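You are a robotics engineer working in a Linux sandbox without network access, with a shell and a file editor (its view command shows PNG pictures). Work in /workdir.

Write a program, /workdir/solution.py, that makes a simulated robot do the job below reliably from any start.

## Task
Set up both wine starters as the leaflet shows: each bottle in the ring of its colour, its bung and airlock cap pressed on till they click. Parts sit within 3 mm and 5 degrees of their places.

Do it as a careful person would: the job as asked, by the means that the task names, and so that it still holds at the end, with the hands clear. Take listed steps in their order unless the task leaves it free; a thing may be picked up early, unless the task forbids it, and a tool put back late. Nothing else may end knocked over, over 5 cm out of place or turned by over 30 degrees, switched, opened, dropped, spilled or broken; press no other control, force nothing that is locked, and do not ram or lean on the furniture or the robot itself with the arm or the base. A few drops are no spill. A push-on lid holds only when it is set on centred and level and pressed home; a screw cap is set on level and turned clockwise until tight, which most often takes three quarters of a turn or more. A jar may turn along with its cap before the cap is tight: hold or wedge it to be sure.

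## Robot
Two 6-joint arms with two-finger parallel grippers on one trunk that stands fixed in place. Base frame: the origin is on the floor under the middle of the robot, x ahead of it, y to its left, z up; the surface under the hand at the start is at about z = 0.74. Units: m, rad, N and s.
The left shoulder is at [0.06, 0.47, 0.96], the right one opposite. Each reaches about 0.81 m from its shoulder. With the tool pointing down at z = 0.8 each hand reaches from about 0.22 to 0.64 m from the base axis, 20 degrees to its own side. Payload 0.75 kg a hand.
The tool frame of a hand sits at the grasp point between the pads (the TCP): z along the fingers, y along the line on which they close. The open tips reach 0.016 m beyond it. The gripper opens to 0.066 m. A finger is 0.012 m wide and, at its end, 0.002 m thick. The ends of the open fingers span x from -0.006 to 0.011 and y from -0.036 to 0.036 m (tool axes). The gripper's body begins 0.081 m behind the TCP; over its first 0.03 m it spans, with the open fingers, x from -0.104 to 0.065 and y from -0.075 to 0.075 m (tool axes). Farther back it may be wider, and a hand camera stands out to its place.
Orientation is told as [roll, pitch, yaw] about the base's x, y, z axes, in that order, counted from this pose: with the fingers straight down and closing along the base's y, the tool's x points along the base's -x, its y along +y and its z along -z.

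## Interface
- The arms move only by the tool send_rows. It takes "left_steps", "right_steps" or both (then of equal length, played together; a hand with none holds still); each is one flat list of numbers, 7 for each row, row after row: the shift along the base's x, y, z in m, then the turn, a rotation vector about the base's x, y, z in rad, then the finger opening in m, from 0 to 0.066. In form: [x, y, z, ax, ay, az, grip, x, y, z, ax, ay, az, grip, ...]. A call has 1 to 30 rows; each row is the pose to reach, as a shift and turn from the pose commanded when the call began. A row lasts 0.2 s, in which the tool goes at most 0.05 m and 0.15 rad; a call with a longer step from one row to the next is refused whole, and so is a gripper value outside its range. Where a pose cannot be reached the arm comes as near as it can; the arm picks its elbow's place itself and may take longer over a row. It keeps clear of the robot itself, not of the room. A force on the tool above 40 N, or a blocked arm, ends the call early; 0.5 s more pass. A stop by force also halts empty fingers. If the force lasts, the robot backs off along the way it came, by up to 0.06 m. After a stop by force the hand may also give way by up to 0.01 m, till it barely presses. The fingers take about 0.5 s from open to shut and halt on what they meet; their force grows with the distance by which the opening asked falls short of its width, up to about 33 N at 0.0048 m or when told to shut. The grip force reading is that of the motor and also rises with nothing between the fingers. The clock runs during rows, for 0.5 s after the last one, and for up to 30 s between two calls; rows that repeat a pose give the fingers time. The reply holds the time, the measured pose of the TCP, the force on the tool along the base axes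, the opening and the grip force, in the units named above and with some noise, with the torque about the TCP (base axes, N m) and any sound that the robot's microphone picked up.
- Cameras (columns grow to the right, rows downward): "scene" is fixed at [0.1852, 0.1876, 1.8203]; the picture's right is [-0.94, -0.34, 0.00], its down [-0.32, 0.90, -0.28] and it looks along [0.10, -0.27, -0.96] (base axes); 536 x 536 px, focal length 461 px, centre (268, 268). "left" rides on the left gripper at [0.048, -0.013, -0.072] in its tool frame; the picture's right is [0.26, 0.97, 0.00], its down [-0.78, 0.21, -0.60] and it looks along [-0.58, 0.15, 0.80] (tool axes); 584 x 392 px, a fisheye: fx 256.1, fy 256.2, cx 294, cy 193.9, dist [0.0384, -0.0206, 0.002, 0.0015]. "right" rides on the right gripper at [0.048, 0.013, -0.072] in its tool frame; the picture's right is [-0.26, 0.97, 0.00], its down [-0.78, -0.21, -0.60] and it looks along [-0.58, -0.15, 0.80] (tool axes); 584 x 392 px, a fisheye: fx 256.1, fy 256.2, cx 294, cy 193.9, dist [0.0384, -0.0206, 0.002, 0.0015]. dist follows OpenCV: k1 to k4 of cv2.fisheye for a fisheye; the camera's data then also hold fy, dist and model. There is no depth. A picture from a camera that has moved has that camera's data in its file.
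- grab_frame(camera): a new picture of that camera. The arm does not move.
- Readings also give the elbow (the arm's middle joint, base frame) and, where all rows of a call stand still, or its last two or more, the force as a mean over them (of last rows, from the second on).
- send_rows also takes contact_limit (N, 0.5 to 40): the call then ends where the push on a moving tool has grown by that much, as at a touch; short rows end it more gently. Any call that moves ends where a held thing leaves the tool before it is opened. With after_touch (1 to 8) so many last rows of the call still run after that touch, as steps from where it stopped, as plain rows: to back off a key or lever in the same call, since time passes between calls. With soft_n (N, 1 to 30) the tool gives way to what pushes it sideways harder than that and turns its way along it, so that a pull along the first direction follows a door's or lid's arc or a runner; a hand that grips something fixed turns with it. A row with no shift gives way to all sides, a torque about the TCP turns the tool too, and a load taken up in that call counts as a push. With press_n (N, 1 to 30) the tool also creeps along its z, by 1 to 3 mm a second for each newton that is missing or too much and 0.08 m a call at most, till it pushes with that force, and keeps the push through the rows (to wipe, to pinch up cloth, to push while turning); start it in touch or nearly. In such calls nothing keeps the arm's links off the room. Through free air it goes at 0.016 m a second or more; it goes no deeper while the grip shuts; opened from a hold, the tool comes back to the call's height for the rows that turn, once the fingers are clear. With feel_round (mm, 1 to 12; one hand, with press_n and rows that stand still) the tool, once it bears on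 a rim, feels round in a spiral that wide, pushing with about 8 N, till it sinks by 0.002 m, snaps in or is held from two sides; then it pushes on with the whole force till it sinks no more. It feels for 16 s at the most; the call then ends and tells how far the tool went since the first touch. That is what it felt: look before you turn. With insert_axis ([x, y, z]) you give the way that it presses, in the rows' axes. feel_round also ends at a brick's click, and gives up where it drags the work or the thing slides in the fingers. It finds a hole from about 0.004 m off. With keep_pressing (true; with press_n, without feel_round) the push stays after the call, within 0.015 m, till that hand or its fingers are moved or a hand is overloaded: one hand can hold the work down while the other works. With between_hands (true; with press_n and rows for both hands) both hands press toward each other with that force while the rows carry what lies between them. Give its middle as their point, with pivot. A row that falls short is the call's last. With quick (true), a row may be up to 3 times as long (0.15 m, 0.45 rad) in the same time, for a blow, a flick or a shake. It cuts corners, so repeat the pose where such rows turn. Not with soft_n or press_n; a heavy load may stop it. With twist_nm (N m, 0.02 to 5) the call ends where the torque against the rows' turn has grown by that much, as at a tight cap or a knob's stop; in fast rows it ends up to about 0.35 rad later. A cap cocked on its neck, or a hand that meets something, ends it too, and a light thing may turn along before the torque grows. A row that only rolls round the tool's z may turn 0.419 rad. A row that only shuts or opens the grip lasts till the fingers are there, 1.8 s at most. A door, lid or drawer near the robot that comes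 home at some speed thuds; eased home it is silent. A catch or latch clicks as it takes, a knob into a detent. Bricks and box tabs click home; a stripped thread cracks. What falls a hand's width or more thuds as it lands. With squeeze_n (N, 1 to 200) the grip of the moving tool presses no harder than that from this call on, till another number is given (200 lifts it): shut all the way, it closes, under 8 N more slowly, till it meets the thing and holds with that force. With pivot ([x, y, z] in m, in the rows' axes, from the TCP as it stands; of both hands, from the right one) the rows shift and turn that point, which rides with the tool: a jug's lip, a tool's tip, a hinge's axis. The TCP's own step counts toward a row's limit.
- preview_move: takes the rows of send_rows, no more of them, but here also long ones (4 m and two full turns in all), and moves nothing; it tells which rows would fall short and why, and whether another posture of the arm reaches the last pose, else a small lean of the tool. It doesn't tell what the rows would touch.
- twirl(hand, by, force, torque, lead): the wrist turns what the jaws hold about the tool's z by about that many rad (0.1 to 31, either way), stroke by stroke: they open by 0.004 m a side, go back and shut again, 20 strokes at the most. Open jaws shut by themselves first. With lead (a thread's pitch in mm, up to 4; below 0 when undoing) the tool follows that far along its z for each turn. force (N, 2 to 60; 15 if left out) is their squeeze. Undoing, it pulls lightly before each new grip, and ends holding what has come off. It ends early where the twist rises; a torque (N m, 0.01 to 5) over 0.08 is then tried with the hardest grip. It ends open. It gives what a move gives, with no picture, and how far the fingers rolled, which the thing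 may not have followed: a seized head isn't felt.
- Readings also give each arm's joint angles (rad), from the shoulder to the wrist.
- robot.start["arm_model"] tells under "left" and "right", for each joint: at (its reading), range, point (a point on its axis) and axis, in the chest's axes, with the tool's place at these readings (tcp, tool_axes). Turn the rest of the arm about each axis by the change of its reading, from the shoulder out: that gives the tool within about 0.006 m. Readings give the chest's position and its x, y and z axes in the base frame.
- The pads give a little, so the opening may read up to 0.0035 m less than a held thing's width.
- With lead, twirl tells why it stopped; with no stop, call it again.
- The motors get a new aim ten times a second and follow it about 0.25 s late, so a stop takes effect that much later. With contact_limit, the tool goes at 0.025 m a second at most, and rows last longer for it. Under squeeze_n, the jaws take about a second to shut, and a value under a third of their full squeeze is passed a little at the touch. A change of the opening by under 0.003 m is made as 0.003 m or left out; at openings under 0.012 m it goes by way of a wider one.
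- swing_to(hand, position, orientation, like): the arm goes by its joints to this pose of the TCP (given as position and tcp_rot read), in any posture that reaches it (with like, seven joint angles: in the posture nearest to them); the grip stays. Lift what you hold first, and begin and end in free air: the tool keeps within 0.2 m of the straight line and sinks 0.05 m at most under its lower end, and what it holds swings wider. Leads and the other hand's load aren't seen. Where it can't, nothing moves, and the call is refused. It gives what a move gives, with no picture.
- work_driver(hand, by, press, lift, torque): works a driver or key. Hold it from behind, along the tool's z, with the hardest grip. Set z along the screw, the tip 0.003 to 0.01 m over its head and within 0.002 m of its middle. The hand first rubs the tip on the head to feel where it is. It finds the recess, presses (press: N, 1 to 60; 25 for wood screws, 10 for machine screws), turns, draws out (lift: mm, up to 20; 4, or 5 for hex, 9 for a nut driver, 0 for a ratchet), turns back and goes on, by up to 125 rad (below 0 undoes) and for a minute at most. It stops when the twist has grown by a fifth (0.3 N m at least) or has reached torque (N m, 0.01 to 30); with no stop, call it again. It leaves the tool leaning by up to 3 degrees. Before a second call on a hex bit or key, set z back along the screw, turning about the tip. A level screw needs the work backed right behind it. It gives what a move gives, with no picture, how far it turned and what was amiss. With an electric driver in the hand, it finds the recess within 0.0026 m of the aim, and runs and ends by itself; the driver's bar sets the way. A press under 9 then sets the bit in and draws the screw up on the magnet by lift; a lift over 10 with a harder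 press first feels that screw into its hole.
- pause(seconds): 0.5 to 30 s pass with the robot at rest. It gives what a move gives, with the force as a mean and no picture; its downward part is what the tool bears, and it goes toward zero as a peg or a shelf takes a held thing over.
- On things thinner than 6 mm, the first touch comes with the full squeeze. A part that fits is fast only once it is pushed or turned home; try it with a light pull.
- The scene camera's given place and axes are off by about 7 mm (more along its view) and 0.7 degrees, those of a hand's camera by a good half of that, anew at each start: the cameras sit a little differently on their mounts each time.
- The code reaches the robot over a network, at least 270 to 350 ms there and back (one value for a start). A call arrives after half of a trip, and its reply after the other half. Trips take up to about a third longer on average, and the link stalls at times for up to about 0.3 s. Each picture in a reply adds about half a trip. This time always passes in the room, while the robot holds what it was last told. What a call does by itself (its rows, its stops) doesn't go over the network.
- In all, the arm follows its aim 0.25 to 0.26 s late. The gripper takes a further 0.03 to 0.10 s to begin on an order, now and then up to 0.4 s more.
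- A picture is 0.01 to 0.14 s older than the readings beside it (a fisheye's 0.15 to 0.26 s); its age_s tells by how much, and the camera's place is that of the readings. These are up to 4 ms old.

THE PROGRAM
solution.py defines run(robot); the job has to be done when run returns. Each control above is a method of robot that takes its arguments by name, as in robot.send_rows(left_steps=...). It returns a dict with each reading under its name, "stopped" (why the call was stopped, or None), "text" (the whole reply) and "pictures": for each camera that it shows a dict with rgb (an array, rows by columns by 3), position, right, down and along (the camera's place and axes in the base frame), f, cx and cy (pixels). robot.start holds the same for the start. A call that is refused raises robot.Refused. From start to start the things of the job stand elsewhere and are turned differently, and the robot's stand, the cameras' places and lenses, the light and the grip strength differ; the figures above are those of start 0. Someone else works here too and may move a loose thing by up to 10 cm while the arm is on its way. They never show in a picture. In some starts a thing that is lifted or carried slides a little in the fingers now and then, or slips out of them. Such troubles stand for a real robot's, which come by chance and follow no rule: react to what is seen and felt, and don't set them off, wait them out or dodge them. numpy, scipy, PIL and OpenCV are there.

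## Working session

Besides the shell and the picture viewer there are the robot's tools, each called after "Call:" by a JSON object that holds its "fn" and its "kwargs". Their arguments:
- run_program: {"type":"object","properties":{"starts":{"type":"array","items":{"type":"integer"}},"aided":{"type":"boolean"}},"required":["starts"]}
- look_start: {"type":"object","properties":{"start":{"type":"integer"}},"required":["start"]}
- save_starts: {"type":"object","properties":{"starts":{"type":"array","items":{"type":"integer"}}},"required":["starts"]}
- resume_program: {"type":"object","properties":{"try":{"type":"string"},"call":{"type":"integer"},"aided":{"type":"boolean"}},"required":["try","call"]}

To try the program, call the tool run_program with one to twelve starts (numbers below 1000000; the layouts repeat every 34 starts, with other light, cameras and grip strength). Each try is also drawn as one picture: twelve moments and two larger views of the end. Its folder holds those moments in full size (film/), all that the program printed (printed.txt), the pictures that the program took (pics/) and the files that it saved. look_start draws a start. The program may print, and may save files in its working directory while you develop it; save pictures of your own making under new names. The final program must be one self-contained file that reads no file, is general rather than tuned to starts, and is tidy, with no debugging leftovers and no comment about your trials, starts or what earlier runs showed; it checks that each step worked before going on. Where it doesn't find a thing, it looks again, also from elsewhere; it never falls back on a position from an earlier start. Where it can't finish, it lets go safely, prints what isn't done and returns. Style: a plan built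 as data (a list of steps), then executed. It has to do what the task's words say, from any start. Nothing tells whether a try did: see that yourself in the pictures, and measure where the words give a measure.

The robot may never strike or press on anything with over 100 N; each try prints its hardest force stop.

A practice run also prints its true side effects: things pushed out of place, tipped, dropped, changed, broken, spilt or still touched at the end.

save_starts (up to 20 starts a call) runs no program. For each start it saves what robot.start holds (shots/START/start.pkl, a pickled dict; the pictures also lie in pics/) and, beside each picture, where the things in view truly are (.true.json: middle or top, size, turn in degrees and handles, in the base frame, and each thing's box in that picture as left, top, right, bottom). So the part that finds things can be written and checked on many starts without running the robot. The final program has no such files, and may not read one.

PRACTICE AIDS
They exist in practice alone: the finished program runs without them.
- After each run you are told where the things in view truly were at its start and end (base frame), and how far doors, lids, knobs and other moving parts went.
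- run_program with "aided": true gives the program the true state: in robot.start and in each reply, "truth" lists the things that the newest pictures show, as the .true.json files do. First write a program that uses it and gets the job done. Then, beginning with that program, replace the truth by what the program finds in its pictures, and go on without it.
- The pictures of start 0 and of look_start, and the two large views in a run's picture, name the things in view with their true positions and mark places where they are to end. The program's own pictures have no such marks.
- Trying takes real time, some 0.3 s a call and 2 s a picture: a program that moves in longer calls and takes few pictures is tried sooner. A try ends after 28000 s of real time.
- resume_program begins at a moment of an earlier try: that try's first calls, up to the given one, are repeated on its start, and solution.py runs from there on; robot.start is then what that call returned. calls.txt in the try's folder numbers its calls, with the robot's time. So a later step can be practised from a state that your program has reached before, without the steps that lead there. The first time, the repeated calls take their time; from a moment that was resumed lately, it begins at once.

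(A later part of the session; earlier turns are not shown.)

```bash
cd /workdir; wc -l src/*.py; cat src/00_head.py src/10_shapes.py src/20_arm.py
```

```text
  110 src/00_head.py
  169 src/10_shapes.py
  223 src/20_arm.py
  176 src/30_sight.py
  267 src/40_survey.py
   93 src/45_world.py
  195 src/50_space.py
 1233 total
"""Set up two wine starters: bottle, bung, airlock, bell and cap in each ring of the board.

The hand cameras survey the table and calibrate the arms. Each part is then found by fitting its
outline, gripped, aligned over its seat while the other hand watches, put in and checked.
Lengths are in metres and angles in radians; poses are in the base frame unless said otherwise.
"""
import itertools
from dataclasses import dataclass, field, replace

import cv2
import numpy as np
from scipy import ndimage
from scipy.optimize import least_squares
from scipy.spatial.distance import cdist
from scipy.spatial.transform import Rotation

MM = 0.001
DEG = np.pi / 180
UP = np.array([0.0, 0.0, 1.0])
TABLE, BOARD_TOP = 0.74, 0.754


class Trouble(Exception):
    """A step went wrong in a way that calls for a new look and another try."""


# ---------------------------------------------------------------- geometry

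def norm(v):
    return np.linalg.norm(v, axis=-1)


def unit(v):
    v = np.asarray(v, float)
    return v / (norm(v)[..., None] + 1e-12)


def turn(rotvec):
    return Rotation.from_rotvec(rotvec).as_matrix()


def rotvec(matrix):
    return Rotation.from_matrix(matrix).as_rotvec()


def about_z(angle):
    c, s = np.cos(angle), np.sin(angle)
    return np.array([[c, -s, 0], [s, c, 0], [0, 0, 1]])


def about_y(angle):
    c, s = np.cos(angle), np.sin(angle)
    return np.array([[c, 0, s], [0, 1, 0], [-s, 0, c]])


def angle_between(a, b):
    return np.arctan2(norm(np.cross(a, b)), np.dot(a, b))


def turn_onto(a, b):
    """The smallest rotation that takes direction a to direction b."""
    side = np.cross(a, b)
    if norm(side) < 1e-9:
        side = np.cross(a, [0.6, 0.8, 0.1])
    return turn(unit(side) * angle_between(a, b))


def bearing(v):
    return np.arctan2(v[1], v[0])


def level(v):
    """The horizontal part of a vector."""
    return v * np.array([1.0, 1.0, 0.0])


def grid(*axes):
    """All combinations of the values, one per row."""
    return np.stack(np.meshgrid(*axes, indexing="ij"), -1).reshape(-1, len(axes))


@dataclass(frozen=True, eq=False)
class Pose:
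    """A position and a rotation; the @ operator chains poses or carries points."""
    p: np.ndarray
    R: np.ndarray = field(default_factory=lambda: np.eye(3))

    def __matmul__(self, other):
        if isinstance(other, Pose):
            return Pose(self.p + self.R @ other.p, self.R @ other.R)
        return np.asarray(other) @ self.R.T + self.p

    @property
    def axis(self):
        return self.R[:, 2]

    def inverse(self):
        return Pose(-self.R.T @ self.p, self.R.T)

    def shifted(self, shift):
        return Pose(self.p + shift, self.R)

    def turned(self, rotation, pivot):
        return Pose(pivot + rotation @ (self.p - pivot), rotation @ self.R)

    def nudged(self, change):
        """Shifted by the first three numbers and turned by the last three, in its own axes."""
        return self @ Pose(np.asarray(change[:3]), turn(change[3:]))


# ---------------------------------------------------------------- shapes

@dataclass(frozen=True)
class Drum:
    """A cylinder round a thing's axis, in millimetres. Its form says which edges show: the
    outline of a solid, the near side of a sleeve, both circles of a face, and none of glass."""
    bottom: float
    top: float
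    radius: float
    colour: str = ""
    form: str = "solid"
    bore: float = 0.0


def bottle_shape(wine, band):
    return (Drum(5, 95, 30.1, wine), Drum(130, 147, 19.1, band, "sleeve"),
            Drum(156.5, 156.5, 19.9, "white", "face", 14.7), Drum(0, 105, 34, form="glass"),
            Drum(105, 120, 28, form="glass"), Drum(120, 158, 20.5, form="glass"))


SHAPES = {
    "purple ring": (Drum(0, 18, 43.4, "purple", bore=36),),
    "yellow ring": (Drum(0, 18, 43.4, "yellow", bore=36),),
    "plum bottle": bottle_shape("plum", "purple"),
    "apple bottle": bottle_shape("apple", "yellow"),
    "bung": (Drum(0, 2, 12.2, "red"), Drum(2, 16, 13.6, "red"), Drum(16, 29, 18.8, "red"),
             Drum(29, 29, 5, "dark", "face")),
    "airlock": (Drum(0, 21, 3.5, "pale"), Drum(21, 78, 17.2, "pale"),
                Drum(46.9, 48.1, 17.2, "dark", "sleeve"), Drum(77, 77, 17.8, "white", "face", 15.3)),
    "bell": (Drum(0, 30, 11, "white"),),
    "cap": (Drum(0, 12, 21.5, "red"),),
}


@dataclass(eq=False)
class Thing:
    """A round thing; its pose is that of the middle of its foot, with z along its axis."""
    name: str
    pose: Pose

    @property
    def drums(self):
        return SHAPES[self.name]

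    @property
    def height(self):
        return max(drum.top for drum in self.drums) * MM

    @property
    def radius(self):
        return max(drum.radius for drum in self.drums) * MM

    @property
    def middle(self):
        return self.pose @ [0, 0, self.height / 2]

    @property
    def surface(self):
        """Points on its surface, in its own frame."""
        return MM * np.array([(drum.radius * np.cos(angle), drum.radius * np.sin(angle), height)
                              for drum in self.drums if drum.form in ("solid", "glass")
                              for height in np.linspace(drum.bottom, drum.top, int((drum.top - drum.bottom) / 30) + 2)
                              for angle in np.arange(0, 360, 40) * DEG])

    def distance(self, points):
        """How far points are from its surface."""
        local = self.pose.inverse() @ points / MM
        radius, height = norm(local[..., :2]), local[..., 2]
        gaps = [(radius - drum.radius, np.maximum(drum.bottom - height, height - drum.top))
                for drum in self.drums]
        return MM * np.min([np.where((a > 0) & (b > 0), np.hypot(a, b), np.maximum(a, b))
                            for a, b in gaps], axis=0)

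    def pierced(self, points, eye, behind=False):
        """Whether it stands between points and the eye or, if that is asked too, behind them."""
        start = self.pose.inverse() @ points / MM
        way = self.pose.inverse() @ eye / MM - start + 1e-9
        closest = -(start * way)[:, :2].sum(1) / (way * way)[:, :2].sum(1)
        hit = np.zeros(len(points), bool)
        for drum in self.drums:
            if drum.form == "solid":
                ends = (np.array([[drum.bottom], [drum.top]]) - start[:, 2]) / way[:, 2]
                first, last = np.maximum(ends.min(0), -9 if behind else 0), np.minimum(ends.max(0), 1)
                at = np.array([np.clip(closest, first, last), first, last])
                radii = norm(start[:, :2] + at[..., None] * way[:, :2])
                hit |= (first < last) & (radii[0] < drum.radius) & (radii[1:].max(0) > drum.bore)
        return hit

    def lines(self, view):
        """Its edges in a view as (colour, points, directions along them, directions outward)."""
        eye = self.pose.inverse() @ view.pose.p / MM
        spacing = max(norm(view.pose.p - self.middle) / MM * 3 / view.focal[0], 1.0)
        for drum in self.drums:
            for points, along, outward in drum_edges(drum, eye, spacing):
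                points, keep = self.pose @ (points * MM), slice(None)
                along, outward = along @ self.pose.R.T, outward @ self.pose.R.T
                if drum.form == "solid":
                    keep = ~self.pierced(points + 0.04 * MM * outward, view.pose.p, behind=True)
                yield drum.colour, points[keep], along[keep], outward[keep]


def drum_edges(drum, eye, spacing):
    """The circles and flanks of a drum that may show from the eye, in the drum's own frame."""
    if drum.form == "glass" or (drum.form == "face" and eye[2] < drum.top + 0.15 * norm(eye[:2])):
        return
    ends = [(drum.top, 1)] + [(drum.bottom, -1)] * (drum.form != "face")
    for (height, end), (radius, side) in itertools.product(ends, [(drum.radius, 1), (drum.bore, -1)]):
        if radius:
            angles = np.linspace(0, 2 * np.pi, int(max(2 * np.pi * radius / spacing, 12)), False)
            out = np.column_stack([np.cos(angles), np.sin(angles), 0 * angles])
            if drum.form == "sleeve":
                out = out[out @ eye > radius + 0.15 * norm(eye[:2])]
            outward = side * out * (drum.form != "sleeve") + end * UP * (drum.form != "face")
            yield radius * out + height * UP, np.cross(UP, out), outward
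    heights = np.arange(drum.bottom + spacing / 2, drum.top - spacing / 4, spacing)
    if len(heights) > 1 and norm(eye[:2]) > 1.05 * drum.radius:
        for side in (-1, 1):
            out = about_z(bearing(eye) + side * np.arccos(drum.radius / norm(eye[:2])))[:, 0]
            ones = np.ones((len(heights), 1))
            yield drum.radius * out + heights[:, None] * UP, ones * UP, ones * out


@dataclass(eq=False)
class Block:
    """A convex obstacle, given by the planes of its faces (outward normal, distance)."""
    pose: Pose
    faces: np.ndarray

    def distance(self, points):
        return ((self.pose.inverse() @ points) @ self.faces[:, :3].T - self.faces[:, 3]).max(-1)

    def pierced(self, points, eye):
        start = (self.pose.inverse() @ points) @ self.faces[:, :3].T - self.faces[:, 3]
        rate = (self.pose.inverse() @ eye) @ self.faces[:, :3].T - self.faces[:, 3] - start + 1e-12
        crossing = -start / rate
        return np.where(rate < 0, crossing, 0).max(1).clip(0) < np.where(rate > 0, crossing, 1).min(1).clip(None, 1)


def box_faces(length, width, height):
    return np.column_stack([np.vstack([np.eye(3), -np.eye(3)]),
                            [length / 2, width / 2, height, length / 2, width / 2, 0]])


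def finger_blocks(tool, gap):
    """The two fingers of a hand as wedges, a little larger than they are."""
    return [Block(tool, np.array([[0, 0, 1, 17.5 * MM], [0, 0, -1, 0.11], [0, -side, 0, -gap / 2 + 0.7 * MM],
                                  [0, side, 0.45, gap / 2 + 11 * MM], [1, 0, 0.27, 13.5 * MM],
                                  [-1, 0, 0.38, 9 * MM]]))
            for side in (-1, 1)]


@dataclass(eq=False)
class Fingers:
    """The edges of a hand's fingers that its own camera sees against the background."""
    pose: Pose
    # From, to and outward in the tool frame, with y counted from the pad; millimetres.
    EDGES = (((9.0, 3.5, 13.2), (14.14, 14.17, -12), (2, 1, 1), 12),
             ((5.55, 0.03, 16), (0.4, 0.01, 16), (0, -1, 1), 6),
             ((-2.19, 0.24, 13.54), (-15.96, 4.03, -25), (-2, -1, 0), 14))

    def lines(self, view):
        for (start, end, outward, count), side in itertools.product(self.EDGES, (-1, 1)):
            mirror = np.array([1, side, 1])
            points = (np.linspace(start, end, count) * MM + [0, view.gap / 2, 0]) * mirror
            along, outward = (np.tile(self.pose.R @ (v * mirror), (count, 1))
                              for v in (unit(np.subtract(end, start)), unit(outward)))
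            yield "dark", self.pose @ points, along, outward


# ---------------------------------------------------------------- arms

FINGERS_DOWN = np.diag([-1.0, 1.0, -1.0])
UPPER_ARM, ELBOW_BEND, FOREARM, HAND = np.hypot(0.3, 0.06), np.arctan2(0.06, 0.3), 0.3, 0.1997
JOINT_SIGNS = {"left": np.array([-1, 1, 1, -1, 1, -1]), "right": np.ones(6)}
# The joints are kept clear of their ends and of the stretched elbow and wrist.
JOINTS_LOW = np.array([-2.6, -1.6, 0.48, -2.8, 0.3, -2.85])
JOINTS_HIGH = np.array([2.6, 1.15, 2.85, 2.8, 2.12, 2.85])
FRICTION = np.array([4.5, 9.0, 6.0, 2.0, 2.0, 2.0]) * 1e-3  # lag of a joint behind its aim
SOFTNESS = np.array([4.3, 4.3, 3.6, 13.0, 13.0, 40.0]) * 1e-3  # rad per N m
LINK_WEIGHTS = (5.0, 4.5, 2.0, 0.7)  # N at the elbow, the wrist, the TCP and the hand's back
# What the readings miss: the offsets of the six joints, then the flex of three links in rad per N m.
ERRORS_USUAL = np.array([0, 0, 0, 0, 0, 0, 1.2e-3, 2e-3, 3e-3])
ERRORS_SPREAD = np.array([1.7 * DEG] * 6 + [1e-3, 1.5e-3, 3e-3])
OPEN = 0.066


def tool_axes(yaw, pitch):
    """Fingers down, swung forward by the pitch and then turned by the yaw."""
    return about_z(yaw) @ about_y(-pitch) @ FINGERS_DOWN


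class Arm:
    """One arm with its hand camera. Joint angles are as the motors read them, poses are true."""

    def __init__(self, robot, side):
        self.robot, self.side = robot, side
        start = robot.start
        self.shoulder = np.round(start["chest position"], 3) + start["arm_model"][side]["point"][1]
        self.errors = ERRORS_USUAL
        self.bias = np.zeros(6)
        self.opening, self.payload = OPEN, 0.0
        self.held = None  # the part in the hand, with its pose in the tool frame
        self.balance = np.ones(3, np.float32)  # the gains that take out the camera's colour cast
        self.read(start)
        self.aim = self.q + self.droop(self.q)
        self.mount = self.chain(self.q)[0].inverse() @ camera_pose(start["pictures"][side])

    def chain(self, q):
        """The tool pose, the joint axes and a point on each axis, for exact joint angles."""
        waist = about_z(q[0])
        elbow = self.shoulder + UPPER_ARM * waist @ about_y(q[1] + ELBOW_BEND)[:, 2]
        forearm = waist @ about_y(q[1] + q[2])
        wrist = elbow + FOREARM * forearm[:, 2]
        rolled = forearm @ about_z(q[3])
        hand = rolled @ about_y(q[4]) @ about_z(q[5])
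        axes = np.array([UP, waist[:, 1], waist[:, 1], forearm[:, 2], rolled[:, 1], hand[:, 2]])
        points = np.array([self.shoulder, self.shoulder, elbow, wrist, wrist, wrist])
        return Pose(wrist + HAND * hand[:, 2], hand), axes, points

    def jacobian(self, q, point=None):
        tool, axes, points = self.chain(q)
        return np.hstack([np.cross(axes, (tool.p if point is None else point) - points), axes]).T

    def gravity(self, q):
        """The torque of the arm's and the payload's weight on each joint."""
        tool, axes, points = self.chain(q)
        places = np.array([points[2], points[3], tool.p, tool @ [-0.1, 0, -0.1]])
        weights = np.tile(np.add(LINK_WEIGHTS, [0, 0, self.payload, 0]), (6, 1))
        weights[2:, 0] = 0
        arms = weights @ places - weights.sum(1)[:, None] * points
        return arms[:, 0] * axes[:, 1] - arms[:, 1] * axes[:, 0]

    def droop(self, q):
        """What has to be added to a joint's aim for it to stand at q."""
        return self.bias - SOFTNESS * self.gravity(q)

    def deviation(self, q, errors=None):
        """By how much the true joint angles differ from their readings."""
        errors = self.errors if errors is None else errors
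        return errors[:6] + self.gravity(q) * [0, errors[6], errors[7], errors[8], errors[8], 0]

    def pose(self, q=None, errors=None):
        q = self.q if q is None else q
        return self.chain(q + self.deviation(q, errors))[0]

    def solve(self, pose):
        """The joint readings for a tool pose, or None where the arm cannot take it well."""
        wrist = pose.p - HAND * pose.axis - self.shoulder
        cosine = (wrist @ wrist - UPPER_ARM ** 2 - FOREARM ** 2) / (2 * UPPER_ARM * FOREARM)
        if abs(cosine) > 1:
            return None
        bend, waist = np.arccos(cosine), bearing(wrist)
        lean = np.arctan2(np.hypot(wrist[0], wrist[1]), wrist[2]) - ELBOW_BEND
        lean -= np.arctan2(FOREARM * np.sin(bend), UPPER_ARM + FOREARM * cosine)
        rest = (about_z(waist) @ about_y(lean + bend + ELBOW_BEND)).T @ pose.R
        q = np.array([waist, lean, bend + ELBOW_BEND, bearing(rest[:, 2]),
                      np.arccos(np.clip(rest[2, 2], -1, 1)), np.arctan2(rest[2, 1], -rest[2, 0])])
        q -= self.deviation(q)
        return q if np.all((q > JOINTS_LOW) & (q < JOINTS_HIGH)) else None

    def heading(self, point):
        return bearing(point - self.shoulder)

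    def read(self, reply):
        """Take in a reply. The coarse joint readings are refined by the finer pose reading."""
        q = np.delete(reply[self.side + "_joint angles"], 2) * JOINT_SIGNS[self.side]
        tool = self.chain(q)[0]
        axes = Rotation.from_euler("xyz", reply[self.side + "_tcp_rot"]).as_matrix() @ FINGERS_DOWN
        miss = np.r_[reply[self.side + "_position"] - tool.p, rotvec(axes @ tool.R.T)]
        self.q = q + self.joint_step(q, miss, [0.1 * MM] * 3 + [1.5e-3] * 3, 0.55e-3)
        self.gap = reply[self.side + "_finger_gap"]
        self.force = np.array(reply[self.side + "_force"])

    def joint_step(self, q, miss, miss_spread, joint_spread, point=None):
        """The joint motion that best makes up for a miss in position and rotation."""
        jacobian = self.jacobian(q, point)
        weighted = jacobian.T / np.square(miss_spread)
        stiffness = np.eye(6) / np.square(joint_spread)
        return np.linalg.solve(weighted @ jacobian + stiffness, weighted @ miss)

    def rows(self, aims):
        start = self.chain(self.aim)[0]
        poses = [self.chain(aim)[0] for aim in aims]
        return [float(value) for pose in poses
                for value in (*(pose.p - start.p), *rotvec(pose.R @ start.R.T), self.opening)]

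    def send(self, aims, **options):
        """Play joint aims, one per row, and return what was heard meanwhile."""
        heard = ""
        for first in range(0, len(aims), 30):
            batch = aims[first:first + 30]
            reply = self.robot.send_rows(**{self.side + "_steps": self.rows(batch)}, **options)
            self.robot.take_in(reply)
            heard += str(reply.get("heard") or "")
            self.aim = batch[-1]
            if reply["stopped"] or any("out of reach" in key for key in reply):
                self.aim = self.q.copy()
                raise Trouble(f"the {self.side} arm stopped: {reply['stopped'] or 'out of reach'}")
        return heard

    def follow(self, path, speed=1.0):
        """Run smoothly through closely spaced joint positions, ahead of friction and droop."""
        path = np.array([self.q, *path])
        poses = [self.chain(q)[0] for q in path]
        lengths = [max(norm(b.p - a.p) / 0.03, norm(rotvec(b.R @ a.R.T)) / 0.09, step / 0.12, 1e-6)
                   for a, b, step in zip(poses, poses[1:], np.abs(np.diff(path, axis=0)).max(1))]
        marks = np.r_[0, np.cumsum(lengths)] / speed
        count = int(marks[-1] + 3)
        pace = np.minimum(np.minimum(np.arange(count), np.arange(count)[::-1]) + 0.6, 2.6)
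        stops = np.cumsum(pace) / pace.sum() * marks[-1]
        aims, way, last = [], np.zeros(6), self.q
        for q in np.array([np.interp(stops, marks, joint) for joint in path.T]).T:
            moving = np.abs(q - last) > 1e-3
            way, last = np.where(moving, np.sign(q - last), way), np.where(moving, q, last)
            aims.append(q + self.droop(q) + way * FRICTION)
        self.send(aims + aims[-1:])
        self.bias += 0.3 * np.clip(path[-1] - self.q, -0.015, 0.015) * np.abs(way)

    def line(self, start, goal):
        """Joint positions along a straight move of the tool, or None if it cannot be made."""
        twist = rotvec(goal.R @ start.R.T)
        count = int(max(norm(goal.p - start.p) / 0.015, norm(twist) / 0.08) + 1)
        path = [self.solve(Pose(start.p + share * (goal.p - start.p), turn(share * twist) @ start.R))
                for share in np.arange(1, count + 1) / count]
        if any(q is None for q in path) or (count > 1 and np.abs(np.diff(path, axis=0)).max() > 0.6):
            return None
        return path

    def glide(self, goal, speed=0.4):
        path = self.line(self.pose(), goal)
        if path is None:
            raise Trouble(f"the {self.side} arm cannot make a move")
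        self.follow(path, speed)

    def settle(self, goal, tolerance, point=(0, 0, 0), tries=8):
        """Edge a point of the tool to its goal; in height, thrice the tolerance will do."""
        for attempt in range(tries + 1):
            pose = self.pose()
            miss = np.r_[goal @ point - pose @ point, rotvec(goal.R @ pose.R.T)]
            close = norm(miss[:3] * [1, 1, 1 / 3]) < tolerance and norm(miss[3:]) < 1.0 * DEG
            if close or attempt == tries:
                return close
            self.step(self.joint_step(self.q, miss, [0.15 * MM, 0.15 * MM, 0.4 * MM] + [5e-3] * 3,
                                      4e-3, pose @ point))

    def step(self, change):
        """Make a small joint motion and learn from how it came out."""
        before, goal = self.q, self.q + change
        way = np.sign(change) * (np.abs(change) > 0.6e-3)
        heard = self.send([goal + self.droop(goal) + way * FRICTION] * 2)
        stuck = (self.q - before) * way < 0.3 * np.abs(change)
        self.bias += 0.35 * (goal - self.q) + 0.15 * stuck * way * FRICTION
        return heard

    def grip(self, opening, squeeze=200):
        self.opening = opening
        return self.send([self.q + self.droop(self.q)] * 3, squeeze_n=squeeze)

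    def swing(self, q):
        """Go by the joints to an absolute position, which also renews the commanded pose."""
        aim = q + self.droop(q)
        pose = self.chain(aim)[0]
        self.robot.take_in(self.robot.swing_to(
            hand=self.side, position=pose.p.tolist(),
            orientation=Rotation.from_matrix(pose.R @ FINGERS_DOWN).as_euler("xyz").tolist(),
            like=np.insert(aim * JOINT_SIGNS[self.side], 2, 0).tolist()))
        self.aim = aim


class Robot:
    """The robot's controls together with its two arms, which are kept up to date."""

    def __init__(self, controls):
        self.controls = controls
        self.arms = [Arm(self, side) for side in ("left", "right")]

    def __getattr__(self, name):
        return getattr(self.controls, name)

    def take_in(self, reply):
        for arm in self.arms:
            arm.read(reply)

    def other(self, arm):
        return self.arms[arm is self.arms[0]]

    def look(self, *arms):
        """Let the arms come to rest, then take a picture with each."""
        self.take_in(self.pause(seconds=0.5))
        return [View(self.grab_frame(camera=arm.side)["pictures"][arm.side], arm) for arm in arms]
```

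```bash
cd /workdir; cat src/30_sight.py src/40_survey.py
```

```text
# ---------------------------------------------------------------- pictures

TABLE_COLOUR = np.array([0.27, 0.33, 0.39], np.float32)
# The mix of red, green and blue that is higher on a thing than beside it; any change for pale ones.
CHANNELS = {"red": (1, -1, 0), "purple": (0.9, -1.8, 0.9), "yellow": (0, 1, -1), "pale": (0, 0, 0),
            "white": (0.2, 0.2, 0.6), "dark": (-0.6, -0.3, -0.1), "plum": (1.3, -1.5, 0.2), "apple": (0.6, 0.4, -1)}
CLEAR_EDGE = 0.06  # contrast from which an edge counts in full


def camera_pose(picture):
    axes = np.column_stack([picture["right"], picture["down"], picture["along"]])
    return Pose(np.array(picture["position"], float), Rotation.from_matrix(axes).as_matrix())


class View:
    """A picture from a hand camera, with the camera's pose and the fingers that hide part of it."""

    def __init__(self, picture, arm):
        self.arm, self.q, self.gap = arm, arm.q.copy(), arm.gap
        self.focal = np.array([picture["f"], picture["fy"]])
        self.centre = np.array([picture["cx"], picture["cy"]])
        self.lens = np.r_[picture["dist"][::-1], 1]
        self.rgb = cv2.GaussianBlur(np.asarray(picture["rgb"], np.float32) / 255, (0, 0), 0.7)
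        self.hands = [(each, each.q.copy(), each.gap) for each in arm.robot.arms]
        self.place()

    def place(self):
        """Reckon the pose from the arm's present calibration."""
        self.pose = self.arm.pose(self.q) @ self.arm.mount
        self.fingers = [block for arm, q, gap in self.hands for block in finger_blocks(arm.pose(q), gap)]

    def project(self, points):
        local = (points - self.pose.p) @ self.pose.R
        aside = np.hypot(local[..., 0], local[..., 1]) + 1e-12
        angle = np.minimum(np.arctan2(aside, local[..., 2]), 1.3)
        scale = angle * np.polyval(self.lens, angle ** 2) / aside
        return self.centre + self.focal * local[..., :2] * scale[..., None]

    def rays(self, pixels):
        offset = (pixels - self.centre) / self.focal
        angle = bent = norm(offset)
        for _ in range(6):
            angle = bent / np.polyval(self.lens, angle ** 2)
        return np.column_stack([unit(offset) * np.sin(angle)[:, None], np.cos(angle)]) @ self.pose.R.T

    def covers(self, pixels, border=4):
        rows = pixels[..., 1]
        return (norm(pixels - self.centre) < 278 - border) & (rows > border) & (rows < len(self.rgb) - border)

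    def sees(self, points, others=()):
        seen = self.covers(self.project(points))
        for other in (*self.fingers, *others):
            seen[seen] = ~other.pierced(points[seen], self.pose.p)
        return seen

    def colours(self, pixels):
        return sample(self.rgb, pixels) * self.arm.balance


def sample(image, pixels):
    """Values of an image at a two-dimensional array of pixel positions."""
    return cv2.remap(image, pixels.astype(np.float32), None, cv2.INTER_LINEAR, borderMode=cv2.BORDER_REPLICATE)


class Outline:
    """The points of a thing's edges that a view should show, and what the picture has there."""

    def __init__(self, thing, view, others=()):
        lines = list(thing.lines(view))
        self.points, along, outward = (np.vstack([line[i] for line in lines]) for i in (1, 2, 3))
        self.mix = np.repeat([CHANNELS[line[0]] for line in lines], [len(line[1]) for line in lines], 0)
        sight = unit(self.points - view.pose.p)
        others = [other for other in others if other is not thing and in_line(other, thing, view)]
        seen = view.sees(self.points - 0.5 * MM * sight, others) & (norm(np.cross(along, sight)) > 0.15)
        self.points, self.mix, self.view = self.points[seen], self.mix[seen], view
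        self.pixels = view.project(self.points)
        self.slopes = np.stack([view.project(self.points + step) - self.pixels for step in 1e-5 * np.eye(3)], -1) / 1e-5
        self.normals = unit(np.einsum("nij,nj->ni", self.slopes, along[seen]))[:, ::-1] * [1, -1]
        self.normals *= np.sign(np.einsum("ni,nij,nj->n", self.normals, self.slopes, outward[seen]))[:, None]

    def __len__(self):
        return len(self.points)

    def contrast(self, pixels, width):
        """How strongly the colour falls off outward at pixels (trials by points)."""
        step = self.view.colours(pixels - width * self.normals) - self.view.colours(pixels + width * self.normals)
        return np.where(self.mix.any(1), (step * self.mix).sum(-1), norm(step) * 0.6)

    def edges(self, reach):
        """The way in pixels from each point to the best edge within reach, and that edge's weight."""
        steps = np.arange(-reach - 0.5, reach + 0.6, 0.5)
        contrast = self.contrast(self.pixels + steps[:, None, None] * self.normals, 1.0)
        before, here, after = contrast[:-2], contrast[1:-1], contrast[2:]
        merit = here * (here >= before) * (here > after) * np.exp(-0.5 * (steps[1:-1, None] / reach) ** 2)
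        best = merit.argmax(0), np.arange(len(self))
        before, here, after = before[best], here[best], after[best]
        ways = steps[1:-1][best[0]] + 0.25 * (before - after) / np.minimum(before - 2 * here + after, -1e-6)
        weights = np.clip(1.5 * here / CLEAR_EDGE - 0.5, 0, 1) * (merit[best] > 0)
        return np.where(weights > 0, ways, 0), weights

    def gradient(self, pivot):
        """How far each point moves along its normal when the thing shifts, or turns about a pivot."""
        shift = np.einsum("ni,nij->nj", self.normals, self.slopes)
        return np.hstack([shift, np.cross(self.points - pivot, shift)])


def in_line(other, thing, view):
    """Whether another thing is near enough to the line of sight to hide something of a thing."""
    way = thing.middle - view.pose.p
    nearest = view.pose.p + np.clip((other.middle - view.pose.p) @ way / (way @ way), 0, 1) * way
    return norm(nearest - other.middle) < sum(each.height / 2 + each.radius for each in (other, thing))


# ---------------------------------------------------------------- fitting outlines to pictures

def freedom(body, shifts, turns=(0, 0, 0), axes=np.eye(3), pivot=None):
    """The motions that a body may have made, as columns of likely size: shifts along the axes
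    and turns about them. A motion is the shift of the body's origin and a rotation vector."""
    lever = np.zeros(3) if pivot is None else body.pose.p - pivot
    columns = [np.r_[size * axis, 0, 0, 0] for size, axis in zip(shifts, axes.T) if size]
    columns += [size * np.r_[np.cross(axis, lever), axis] for size, axis in zip(turns, axes.T) if size]
    return np.array(columns).T


def moved(pose, motion):
    return Pose(pose.p + motion[:3], turn(motion[3:]) @ pose.R)


def search(thing, motions, views, others=()):
    """Bring a thing near its place in the pictures by trying ever finer random motions."""
    random = np.random.default_rng(0)
    for size, width, count in ((1.3, 2.5, 900), (0.4, 2.0, 300), (0.15, 1.5, 150)):
        trials = size * random.standard_normal((count, motions.shape[1])) * (np.arange(count) > 0)[:, None]
        shifts, turns = np.split(trials @ motions.T, 2, axis=1)
        score = -0.5 * (trials ** 2).sum(1)
        for outline in filter(len, (Outline(thing, view, others) for view in views)):
            points = outline.points + shifts[:, None] + np.cross(turns[:, None], outline.points - thing.pose.p)
            contrast = outline.contrast(outline.view.project(points), width)
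            score += np.tanh(contrast / (2.5 * CLEAR_EDGE)).sum(1)
        thing.pose = moved(thing.pose, motions @ trials[score.argmax()])


def fit(free, views, others=(), reaches=(4, 3, 2, 1.5, 1.5)):
    """Move things and views, each within its freedom, till the outlines lie on edges."""
    ends = np.cumsum([motions.shape[1] for motions in free.values()])
    slots = {body: slice(end - free[body].shape[1], end) for body, end in zip(free, ends)}
    state = np.zeros(ends[-1])
    for reach in reaches:
        stiffness, pull = np.eye(len(state)), -state
        for thing, view in itertools.product([body for body in free if body not in views], views):
            outline = Outline(thing, view, others)
            if len(outline) < 6:
                continue
            ways, weights = outline.edges(reach)
            weights = weights / (1 + (2.5 * ways / reach) ** 2) / 0.8 ** 2
            slopes = np.zeros((len(outline), len(state)))
            slopes[:, slots[thing]] = outline.gradient(thing.pose.p) @ free[thing]
            if view in free:
                slopes[:, slots[view]] = -outline.gradient(view.pose.p) @ free[view]
            # Blur lets a whole outline grow or shrink a little, which says nothing of its place.
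            weighted = slopes.T * weights
            weighted -= np.outer(weighted.sum(1), weights) / (weights.sum() + 1 / 0.35 ** 2)
            stiffness, pull = stiffness + weighted @ slopes, pull + weighted @ ways
        step = np.linalg.solve(stiffness, pull)
        state += step
        for body, slot in slots.items():
            body.pose = moved(body.pose, free[body] @ step[slot])


def support(thing, views, others=()):
    """The share of a thing's outline that lies on edges; little where little of it is in view."""
    found = [outline.edges(1.5) for outline in (Outline(thing, view, others) for view in views) if len(outline)]
    count = sum(len(ways) for ways, _ in found)
    return sum(weights @ (np.abs(ways) < 1.1) for ways, weights in found) / max(count, 24)


# ---------------------------------------------------------------- calibration

def balance_colours(arm, views):
    """Set the camera's gains so that the table has its usual colour."""
    spots = grid(np.arange(0.24, 0.62, 0.01), np.arange(-0.45, 0.45, 0.01), [TABLE])
    colours = np.vstack([sample(view.rgb, view.project(spots)[None])[0][view.sees(spots)] for view in views])
    tint = colours[:, 2] / (colours[:, 0] + 0.01)
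    arm.balance = TABLE_COLOUR / np.median(colours[tint > np.median(tint)], axis=0)


def calibrate_mount(arm, views):
    """Find how the camera sits on the hand from where it sees the fingers."""
    fingers = Fingers(Pose(np.zeros(3)))
    for view in views:
        view.pose, view.fingers = arm.mount, []
    motions = freedom(fingers, [4 * MM, 4 * MM, 5.5 * MM], [0.3 * DEG] * 3, arm.mount.R, arm.mount.p)
    search(fingers, motions[:, :3], views)
    fit({fingers: motions}, views)
    share = support(fingers, views)
    arm.mount = fingers.pose.inverse() @ arm.mount
    for view in views:
        view.place()
    if share < 0.6:
        raise Trouble(f"the {arm.side} camera does not show its fingers")


def calibrate_arms(arms, views, sightings):
    """Fit the arms' errors and the things' places on the table to sightings, which are triples
    of a view, a thing and the direction to its middle in the camera's axes."""
    things = list(dict.fromkeys(thing for _, thing, _ in sightings))
    view_of, thing_of = np.array([(views.index(view), things.index(thing)) for view, thing, _ in sightings]).T
    directions = np.array([sighting[2] for sighting in sightings])
    middles = np.array([thing.middle for thing in things])

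    def unpack(values):
        errors = ERRORS_USUAL + ERRORS_SPREAD * values[:18].reshape(2, 9)
        return dict(zip(arms, errors)), np.pad(values[18:].reshape(-1, 2), [(0, 0), (0, 1)]) * 0.03

    def misses(values, outlier):
        errors, shifts = unpack(values)
        cameras = [view.arm.pose(view.q, errors[view.arm]) @ view.arm.mount for view in views]
        places, axes = np.array([c.p for c in cameras])[view_of], np.array([c.R for c in cameras])[view_of]
        miss = unit((middles + shifts)[thing_of] - places) - np.einsum("nij,nj->ni", axes, directions)
        miss /= (1 + (norm(miss)[:, None] / outlier) ** 2) ** 0.4
        return np.r_[miss.ravel() / (0.25 * DEG), values]

    values = np.r_[np.ravel([(arm.errors - ERRORS_USUAL) / ERRORS_SPREAD for arm in arms]), np.zeros(2 * len(things))]
    for outlier in (3 * DEG, 0.6 * DEG):
        values = least_squares(misses, values, args=(outlier,), ftol=1e-4).x
    errors, shifts = unpack(values)
    for arm in arms:
        arm.errors = errors[arm]
    for thing, shift in zip(things, shifts):
        thing.pose = thing.pose.shifted(shift)
    for view in views:
        view.place()
    return things


def sighting(view, thing, middle):
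    return view, thing, unit(view.pose.inverse() @ middle)


# ---------------------------------------------------------------- finding things

CELL = 3 * MM
MAP_X, MAP_Y = np.arange(0.14, 0.9, CELL), np.arange(-0.62, 0.66, CELL)
# Red less green and green less blue, as shares of the brightness, and the brightness; their spreads.
LOOKS = {
    "table": ((-0.16, -0.16, 0.36), (0.08, 0.08, 0.17)),
    "purple": ((0.28, -0.42, 0.3), (0.15, 0.22, 0.3)),
    "yellow": ((0.24, 0.75, 0.47), (0.15, 0.25, 0.35)),
    "plum bottle": ((0.15, -0.06, 0.3), (0.11, 0.12, 0.25)),
    "apple bottle": ((0.23, 0.44, 0.45), (0.12, 0.17, 0.3)),
    "bung": ((0.73, 0.18, 0.35), (0.2, 0.12, 0.3)),
    "cap": ((1.17, 0.06, 0.3), (0.28, 0.14, 0.3)),
    "airlock": ((-0.11, -0.06, 0.7), (0.08, 0.08, 0.27)),
    "bell": ((0, 0, 0.78), (0.07, 0.08, 0.33)),
    "paper": ((0, 0.01, 0.78), (0.08, 0.1, 0.35)),
    "block": ((0.16, 0.2, 0.5), (0.07, 0.08, 0.2)),
}
BANDS = {"plum bottle": "purple", "apple bottle": "yellow"}
SHOWS_AT = {"bung": [0.02], "cap": [0.009], "bell": [0.016], "airlock": [0.05, 0.018]}  # heights over the table
LEAST_SUPPORT = {"plum bottle": 0.27, "apple bottle": 0.33, "airlock": 0.42, "bell": 0.56}
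LEAFLET_WIDTH, LEAFLET_DEPTH, LEAFLET_HEIGHT = 0.42, 0.193, 0.265


def likeness(rgb, look):
    """How much colours resemble a look, from 0 to 1."""
    red, green, blue = np.moveaxis(rgb, -1, 0)
    light = (red + green + blue) / 3
    features = (red - green) / (light + 0.04), (green - blue) / (light + 0.04), light
    distance = sum(((value - usual) / spread) ** 2 for value, usual, spread in zip(features, *LOOKS[look]))
    return 1 / (1 + distance ** 3)


class TableMap:
    """Level layers above the table that tell in what share of the views a place has some look."""

    def __init__(self, views):
        self.views, self.layers = views, {}
        pixels = grid(np.arange(0, 392, 4), np.arange(0, 584, 4))[:, ::-1]
        self.clear = [view.sees(view.pose.p + 0.3 * view.rays(pixels)).reshape(98, 146).astype(np.float32)
                      for view in views]

    def singly(self, look, height):
        """For each view, the layer's likeness to a look, and where the view shows the layer."""
        if height not in self.layers:
            spots = grid(MAP_X, MAP_Y, [TABLE + height]).reshape(len(MAP_X), len(MAP_Y), 3).astype(np.float32)
            pixels = [view.project(spots) for view in self.views]
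            self.layers = {height: [(view.colours(at), (sample(clear, at / 4) > 0.9) & view.covers(at))
                                    for view, clear, at in zip(self.views, self.clear, pixels)]}
        return [(likeness(colours, look) * shown, shown) for colours, shown in self.layers[height]]

    def layer(self, look, height):
        total, count = np.sum(self.singly(look, height), axis=0)
        return total / (count + 0.7)


def averaged(layer, inside, reach):
    """The mean of a layer over a region round each place; inside tells which offsets it holds."""
    offsets = np.arange(-round(reach / CELL), round(reach / CELL) + 1) * CELL
    kernel = inside(*np.meshgrid(offsets, offsets, indexing="ij")).astype(np.float32)
    return cv2.filter2D(layer, -1, kernel / kernel.sum(), borderType=cv2.BORDER_CONSTANT)


def over_disc(layer, outer, inner=0.0):
    return averaged(layer, lambda x, y: (np.hypot(x, y) <= outer) & (np.hypot(x, y) >= inner), outer)


def over_strip(layer, heading, ahead, aside):
    """The mean over offsets that lie in one range ahead and in another to either side."""
    def inside(x, y):
        forward, across = x * np.cos(heading) + y * np.sin(heading), np.abs(y * np.cos(heading) - x * np.sin(heading))
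        return (forward >= ahead[0]) & (forward <= ahead[1]) & (across >= aside[0]) & (across <= aside[1])
    return averaged(layer, inside, np.hypot(np.abs(ahead).max(), aside[1]))


def summits(score, least, count=1):
    """The best places of a map, on the table."""
    rows, columns = np.nonzero((score == ndimage.maximum_filter(score, 9)) & (score > least))
    order = np.argsort(-score[rows, columns])[:count]
    return [np.array([MAP_X[row], MAP_Y[column], TABLE]) for row, column in zip(rows[order], columns[order])]


def ring_score(layer):
    return over_disc(layer, 0.044, 0.036) - over_disc(layer, 0.027) - over_disc(layer, 0.062, 0.053)


def best_turned(score, headings, least):
    """The pose on the table where a score, which is a map for each heading, is highest."""
    heading = max(headings, key=lambda heading: score(heading).max())
    return [Pose(place, about_z(heading)) for place in summits(score(heading), least)]


def find_furniture(table):
    """The leaflet, by the foot of its face, and the drilled block."""
    bare, paper, wood = table.layer("table", 0), table.layer("paper", 0), table.layer("block", 0.026)
    half, slope = LEAFLET_WIDTH / 2, unit([LEAFLET_HEIGHT, 0, LEAFLET_DEPTH / 2])
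    tent = np.array([[-slope[0], 0, slope[2], 0], [*slope, LEAFLET_DEPTH * slope[0]],
                     [0, 1, 0, half], [0, -1, 0, half], [0, 0, 1, LEAFLET_HEIGHT]])

    def leaflet_score(heading):
        face = over_strip(paper, heading, (0.003, 0.02), (0, half))
        before = over_strip(bare, heading, (-0.02, -0.003), (0, half))
        beside = over_strip(paper, heading, (0, 0.02), (half + 0.005, half + 0.04))
        return face * before * (1 - beside) ** 2

    def block_score(heading):
        return over_strip(wood, heading, (-0.028, 0.028), (0, 0.06))

    leaflets = best_turned(leaflet_score, np.arange(-76, 77, 2) * DEG, 0.2)
    blocks = best_turned(block_score, np.arange(0, 180, 6) * DEG, 0.3)
    return [Block(pose, tent) for pose in leaflets] + [Block(pose, box_faces(0.056, 0.12, 0.028)) for pose in blocks]


def candidates(name, table):
    """Places where a thing of that name may stand, the likeliest first."""
    if name.endswith("ring"):
        places = summits(ring_score(table.layer(name.split()[0], 0.027)), 0.15, 2)
        return [place + (BOARD_TOP - TABLE) * UP for place in places]
    if name in BANDS:
        score = over_disc(table.layer(name, 0.06), 0.024) * over_disc(table.layer(BANDS[name], 0.138), 0.02)
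        return summits(score, 0.02, 3)
    radius = Thing(name, None).radius
    layers = [table.layer(name, height) for height in SHOWS_AT[name]]
    score = np.max([over_disc(layer, 0.8 * radius) - over_disc(layer, 2.2 * radius, 1.6 * radius)
                    for layer in layers], axis=0)
    return summits(score * (0.3 + over_disc(table.layer("table", 0), 0.04, 0.025)), 0.12, 5)


def resting_poses(name, place, step=30 * DEG):
    """The ways in which a part may rest with its middle over a place, the usual one first."""
    part = Thing(name, Pose(place))
    yield part.pose
    if name in SHOWS_AT:
        yield Pose(place + part.height * UP, about_y(np.pi))
        for heading in np.arange(0, 2 * np.pi, step):
            axes = about_z(heading) @ about_y(np.pi / 2)
            yield Pose(place + part.radius * UP - part.height / 2 * axes[:, 2], axes)


def on_table(thing, spread):
    """The freedom of a thing that rests on the table."""
    if abs(thing.pose.axis[2]) > 0.7:
        return freedom(thing, [spread, spread, 1 * MM], [0.7 * DEG, 0.7 * DEG, 0])
    axes = about_z(bearing(thing.pose.axis))
    return freedom(thing, [spread, spread, 1 * MM], [0, 6 * DEG, 12 * DEG], axes, thing.middle)


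def nearest_views(place, views, hiding=(), count=5):
    views = [view for view in views if view.sees(place[None] + 0.02 * UP, hiding)[0]]
    return sorted(views, key=lambda view: norm(view.pose.p - place))[:count]


def showing(thing, views, others):
    """How well a thing shows where it is taken to be; from 1 on it counts as seen."""
    return support(thing, views, others) / LEAST_SUPPORT.get(thing.name, 0.5)


def locate(thing, motions, views, others):
    """Fit a thing to the views and tell how well it shows in them."""
    search(thing, motions, views, others)
    fit({thing: motions}, views, others)
    return showing(thing, views, others)


def identify(name, place, views, others):
    """How well a thing of that name shows near a place, and the thing, resting as fits best."""
    best = 0, None
    for pose in resting_poses(name, place):
        thing = Thing(name, pose)
        shown = locate(thing, on_table(thing, 5 * MM), views, others)
        if shown > best[0] + 0.1:
            best = shown, thing
        if shown > 1.4:
            break
    return best


def calibrate(arms, views):
    """Calibrate both arms and cameras: roughly by the rings, then by the red parts as well."""
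    for arm in arms:
        own = [view for view in views if view.arm is arm]
        balance_colours(arm, own)
        calibrate_mount(arm, own)
    table, sightings = TableMap(views), []
    for colour in BANDS.values():
        found = [(view, place) for view, (layer, _) in zip(views, table.singly(colour, 0.027))
                 for place in summits(ring_score(layer), 0.42)]
        if len(found) < 3:
            raise Trouble(f"the {colour} ring is not to be seen")
        middle = np.median([place for _, place in found], axis=0)
        ring = Thing(colour + " ring", Pose(middle + (BOARD_TOP - TABLE) * UP))
        sightings += [sighting(view, ring, place + 0.025 * UP) for view, place in found]
    marks = calibrate_arms(arms, views, sightings)
    table, sightings = TableMap(views), []
    marks += [Thing(name, Pose(place)) for name in ("bung", "cap") for place in candidates(name, table)[:2]]
    for view, mark in itertools.product(views, marks):
        copy = replace(mark)
        if view.sees(mark.middle[None])[0] and locate(copy, freedom(copy, [4 * MM, 4 * MM, 0]), [view], ()) > 1.4:
            sightings.append(sighting(view, mark, copy.middle))
    if len(sightings) < 16:
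        raise Trouble("too little is to be seen to calibrate the arms")
    calibrate_arms(arms, views, sightings)
```

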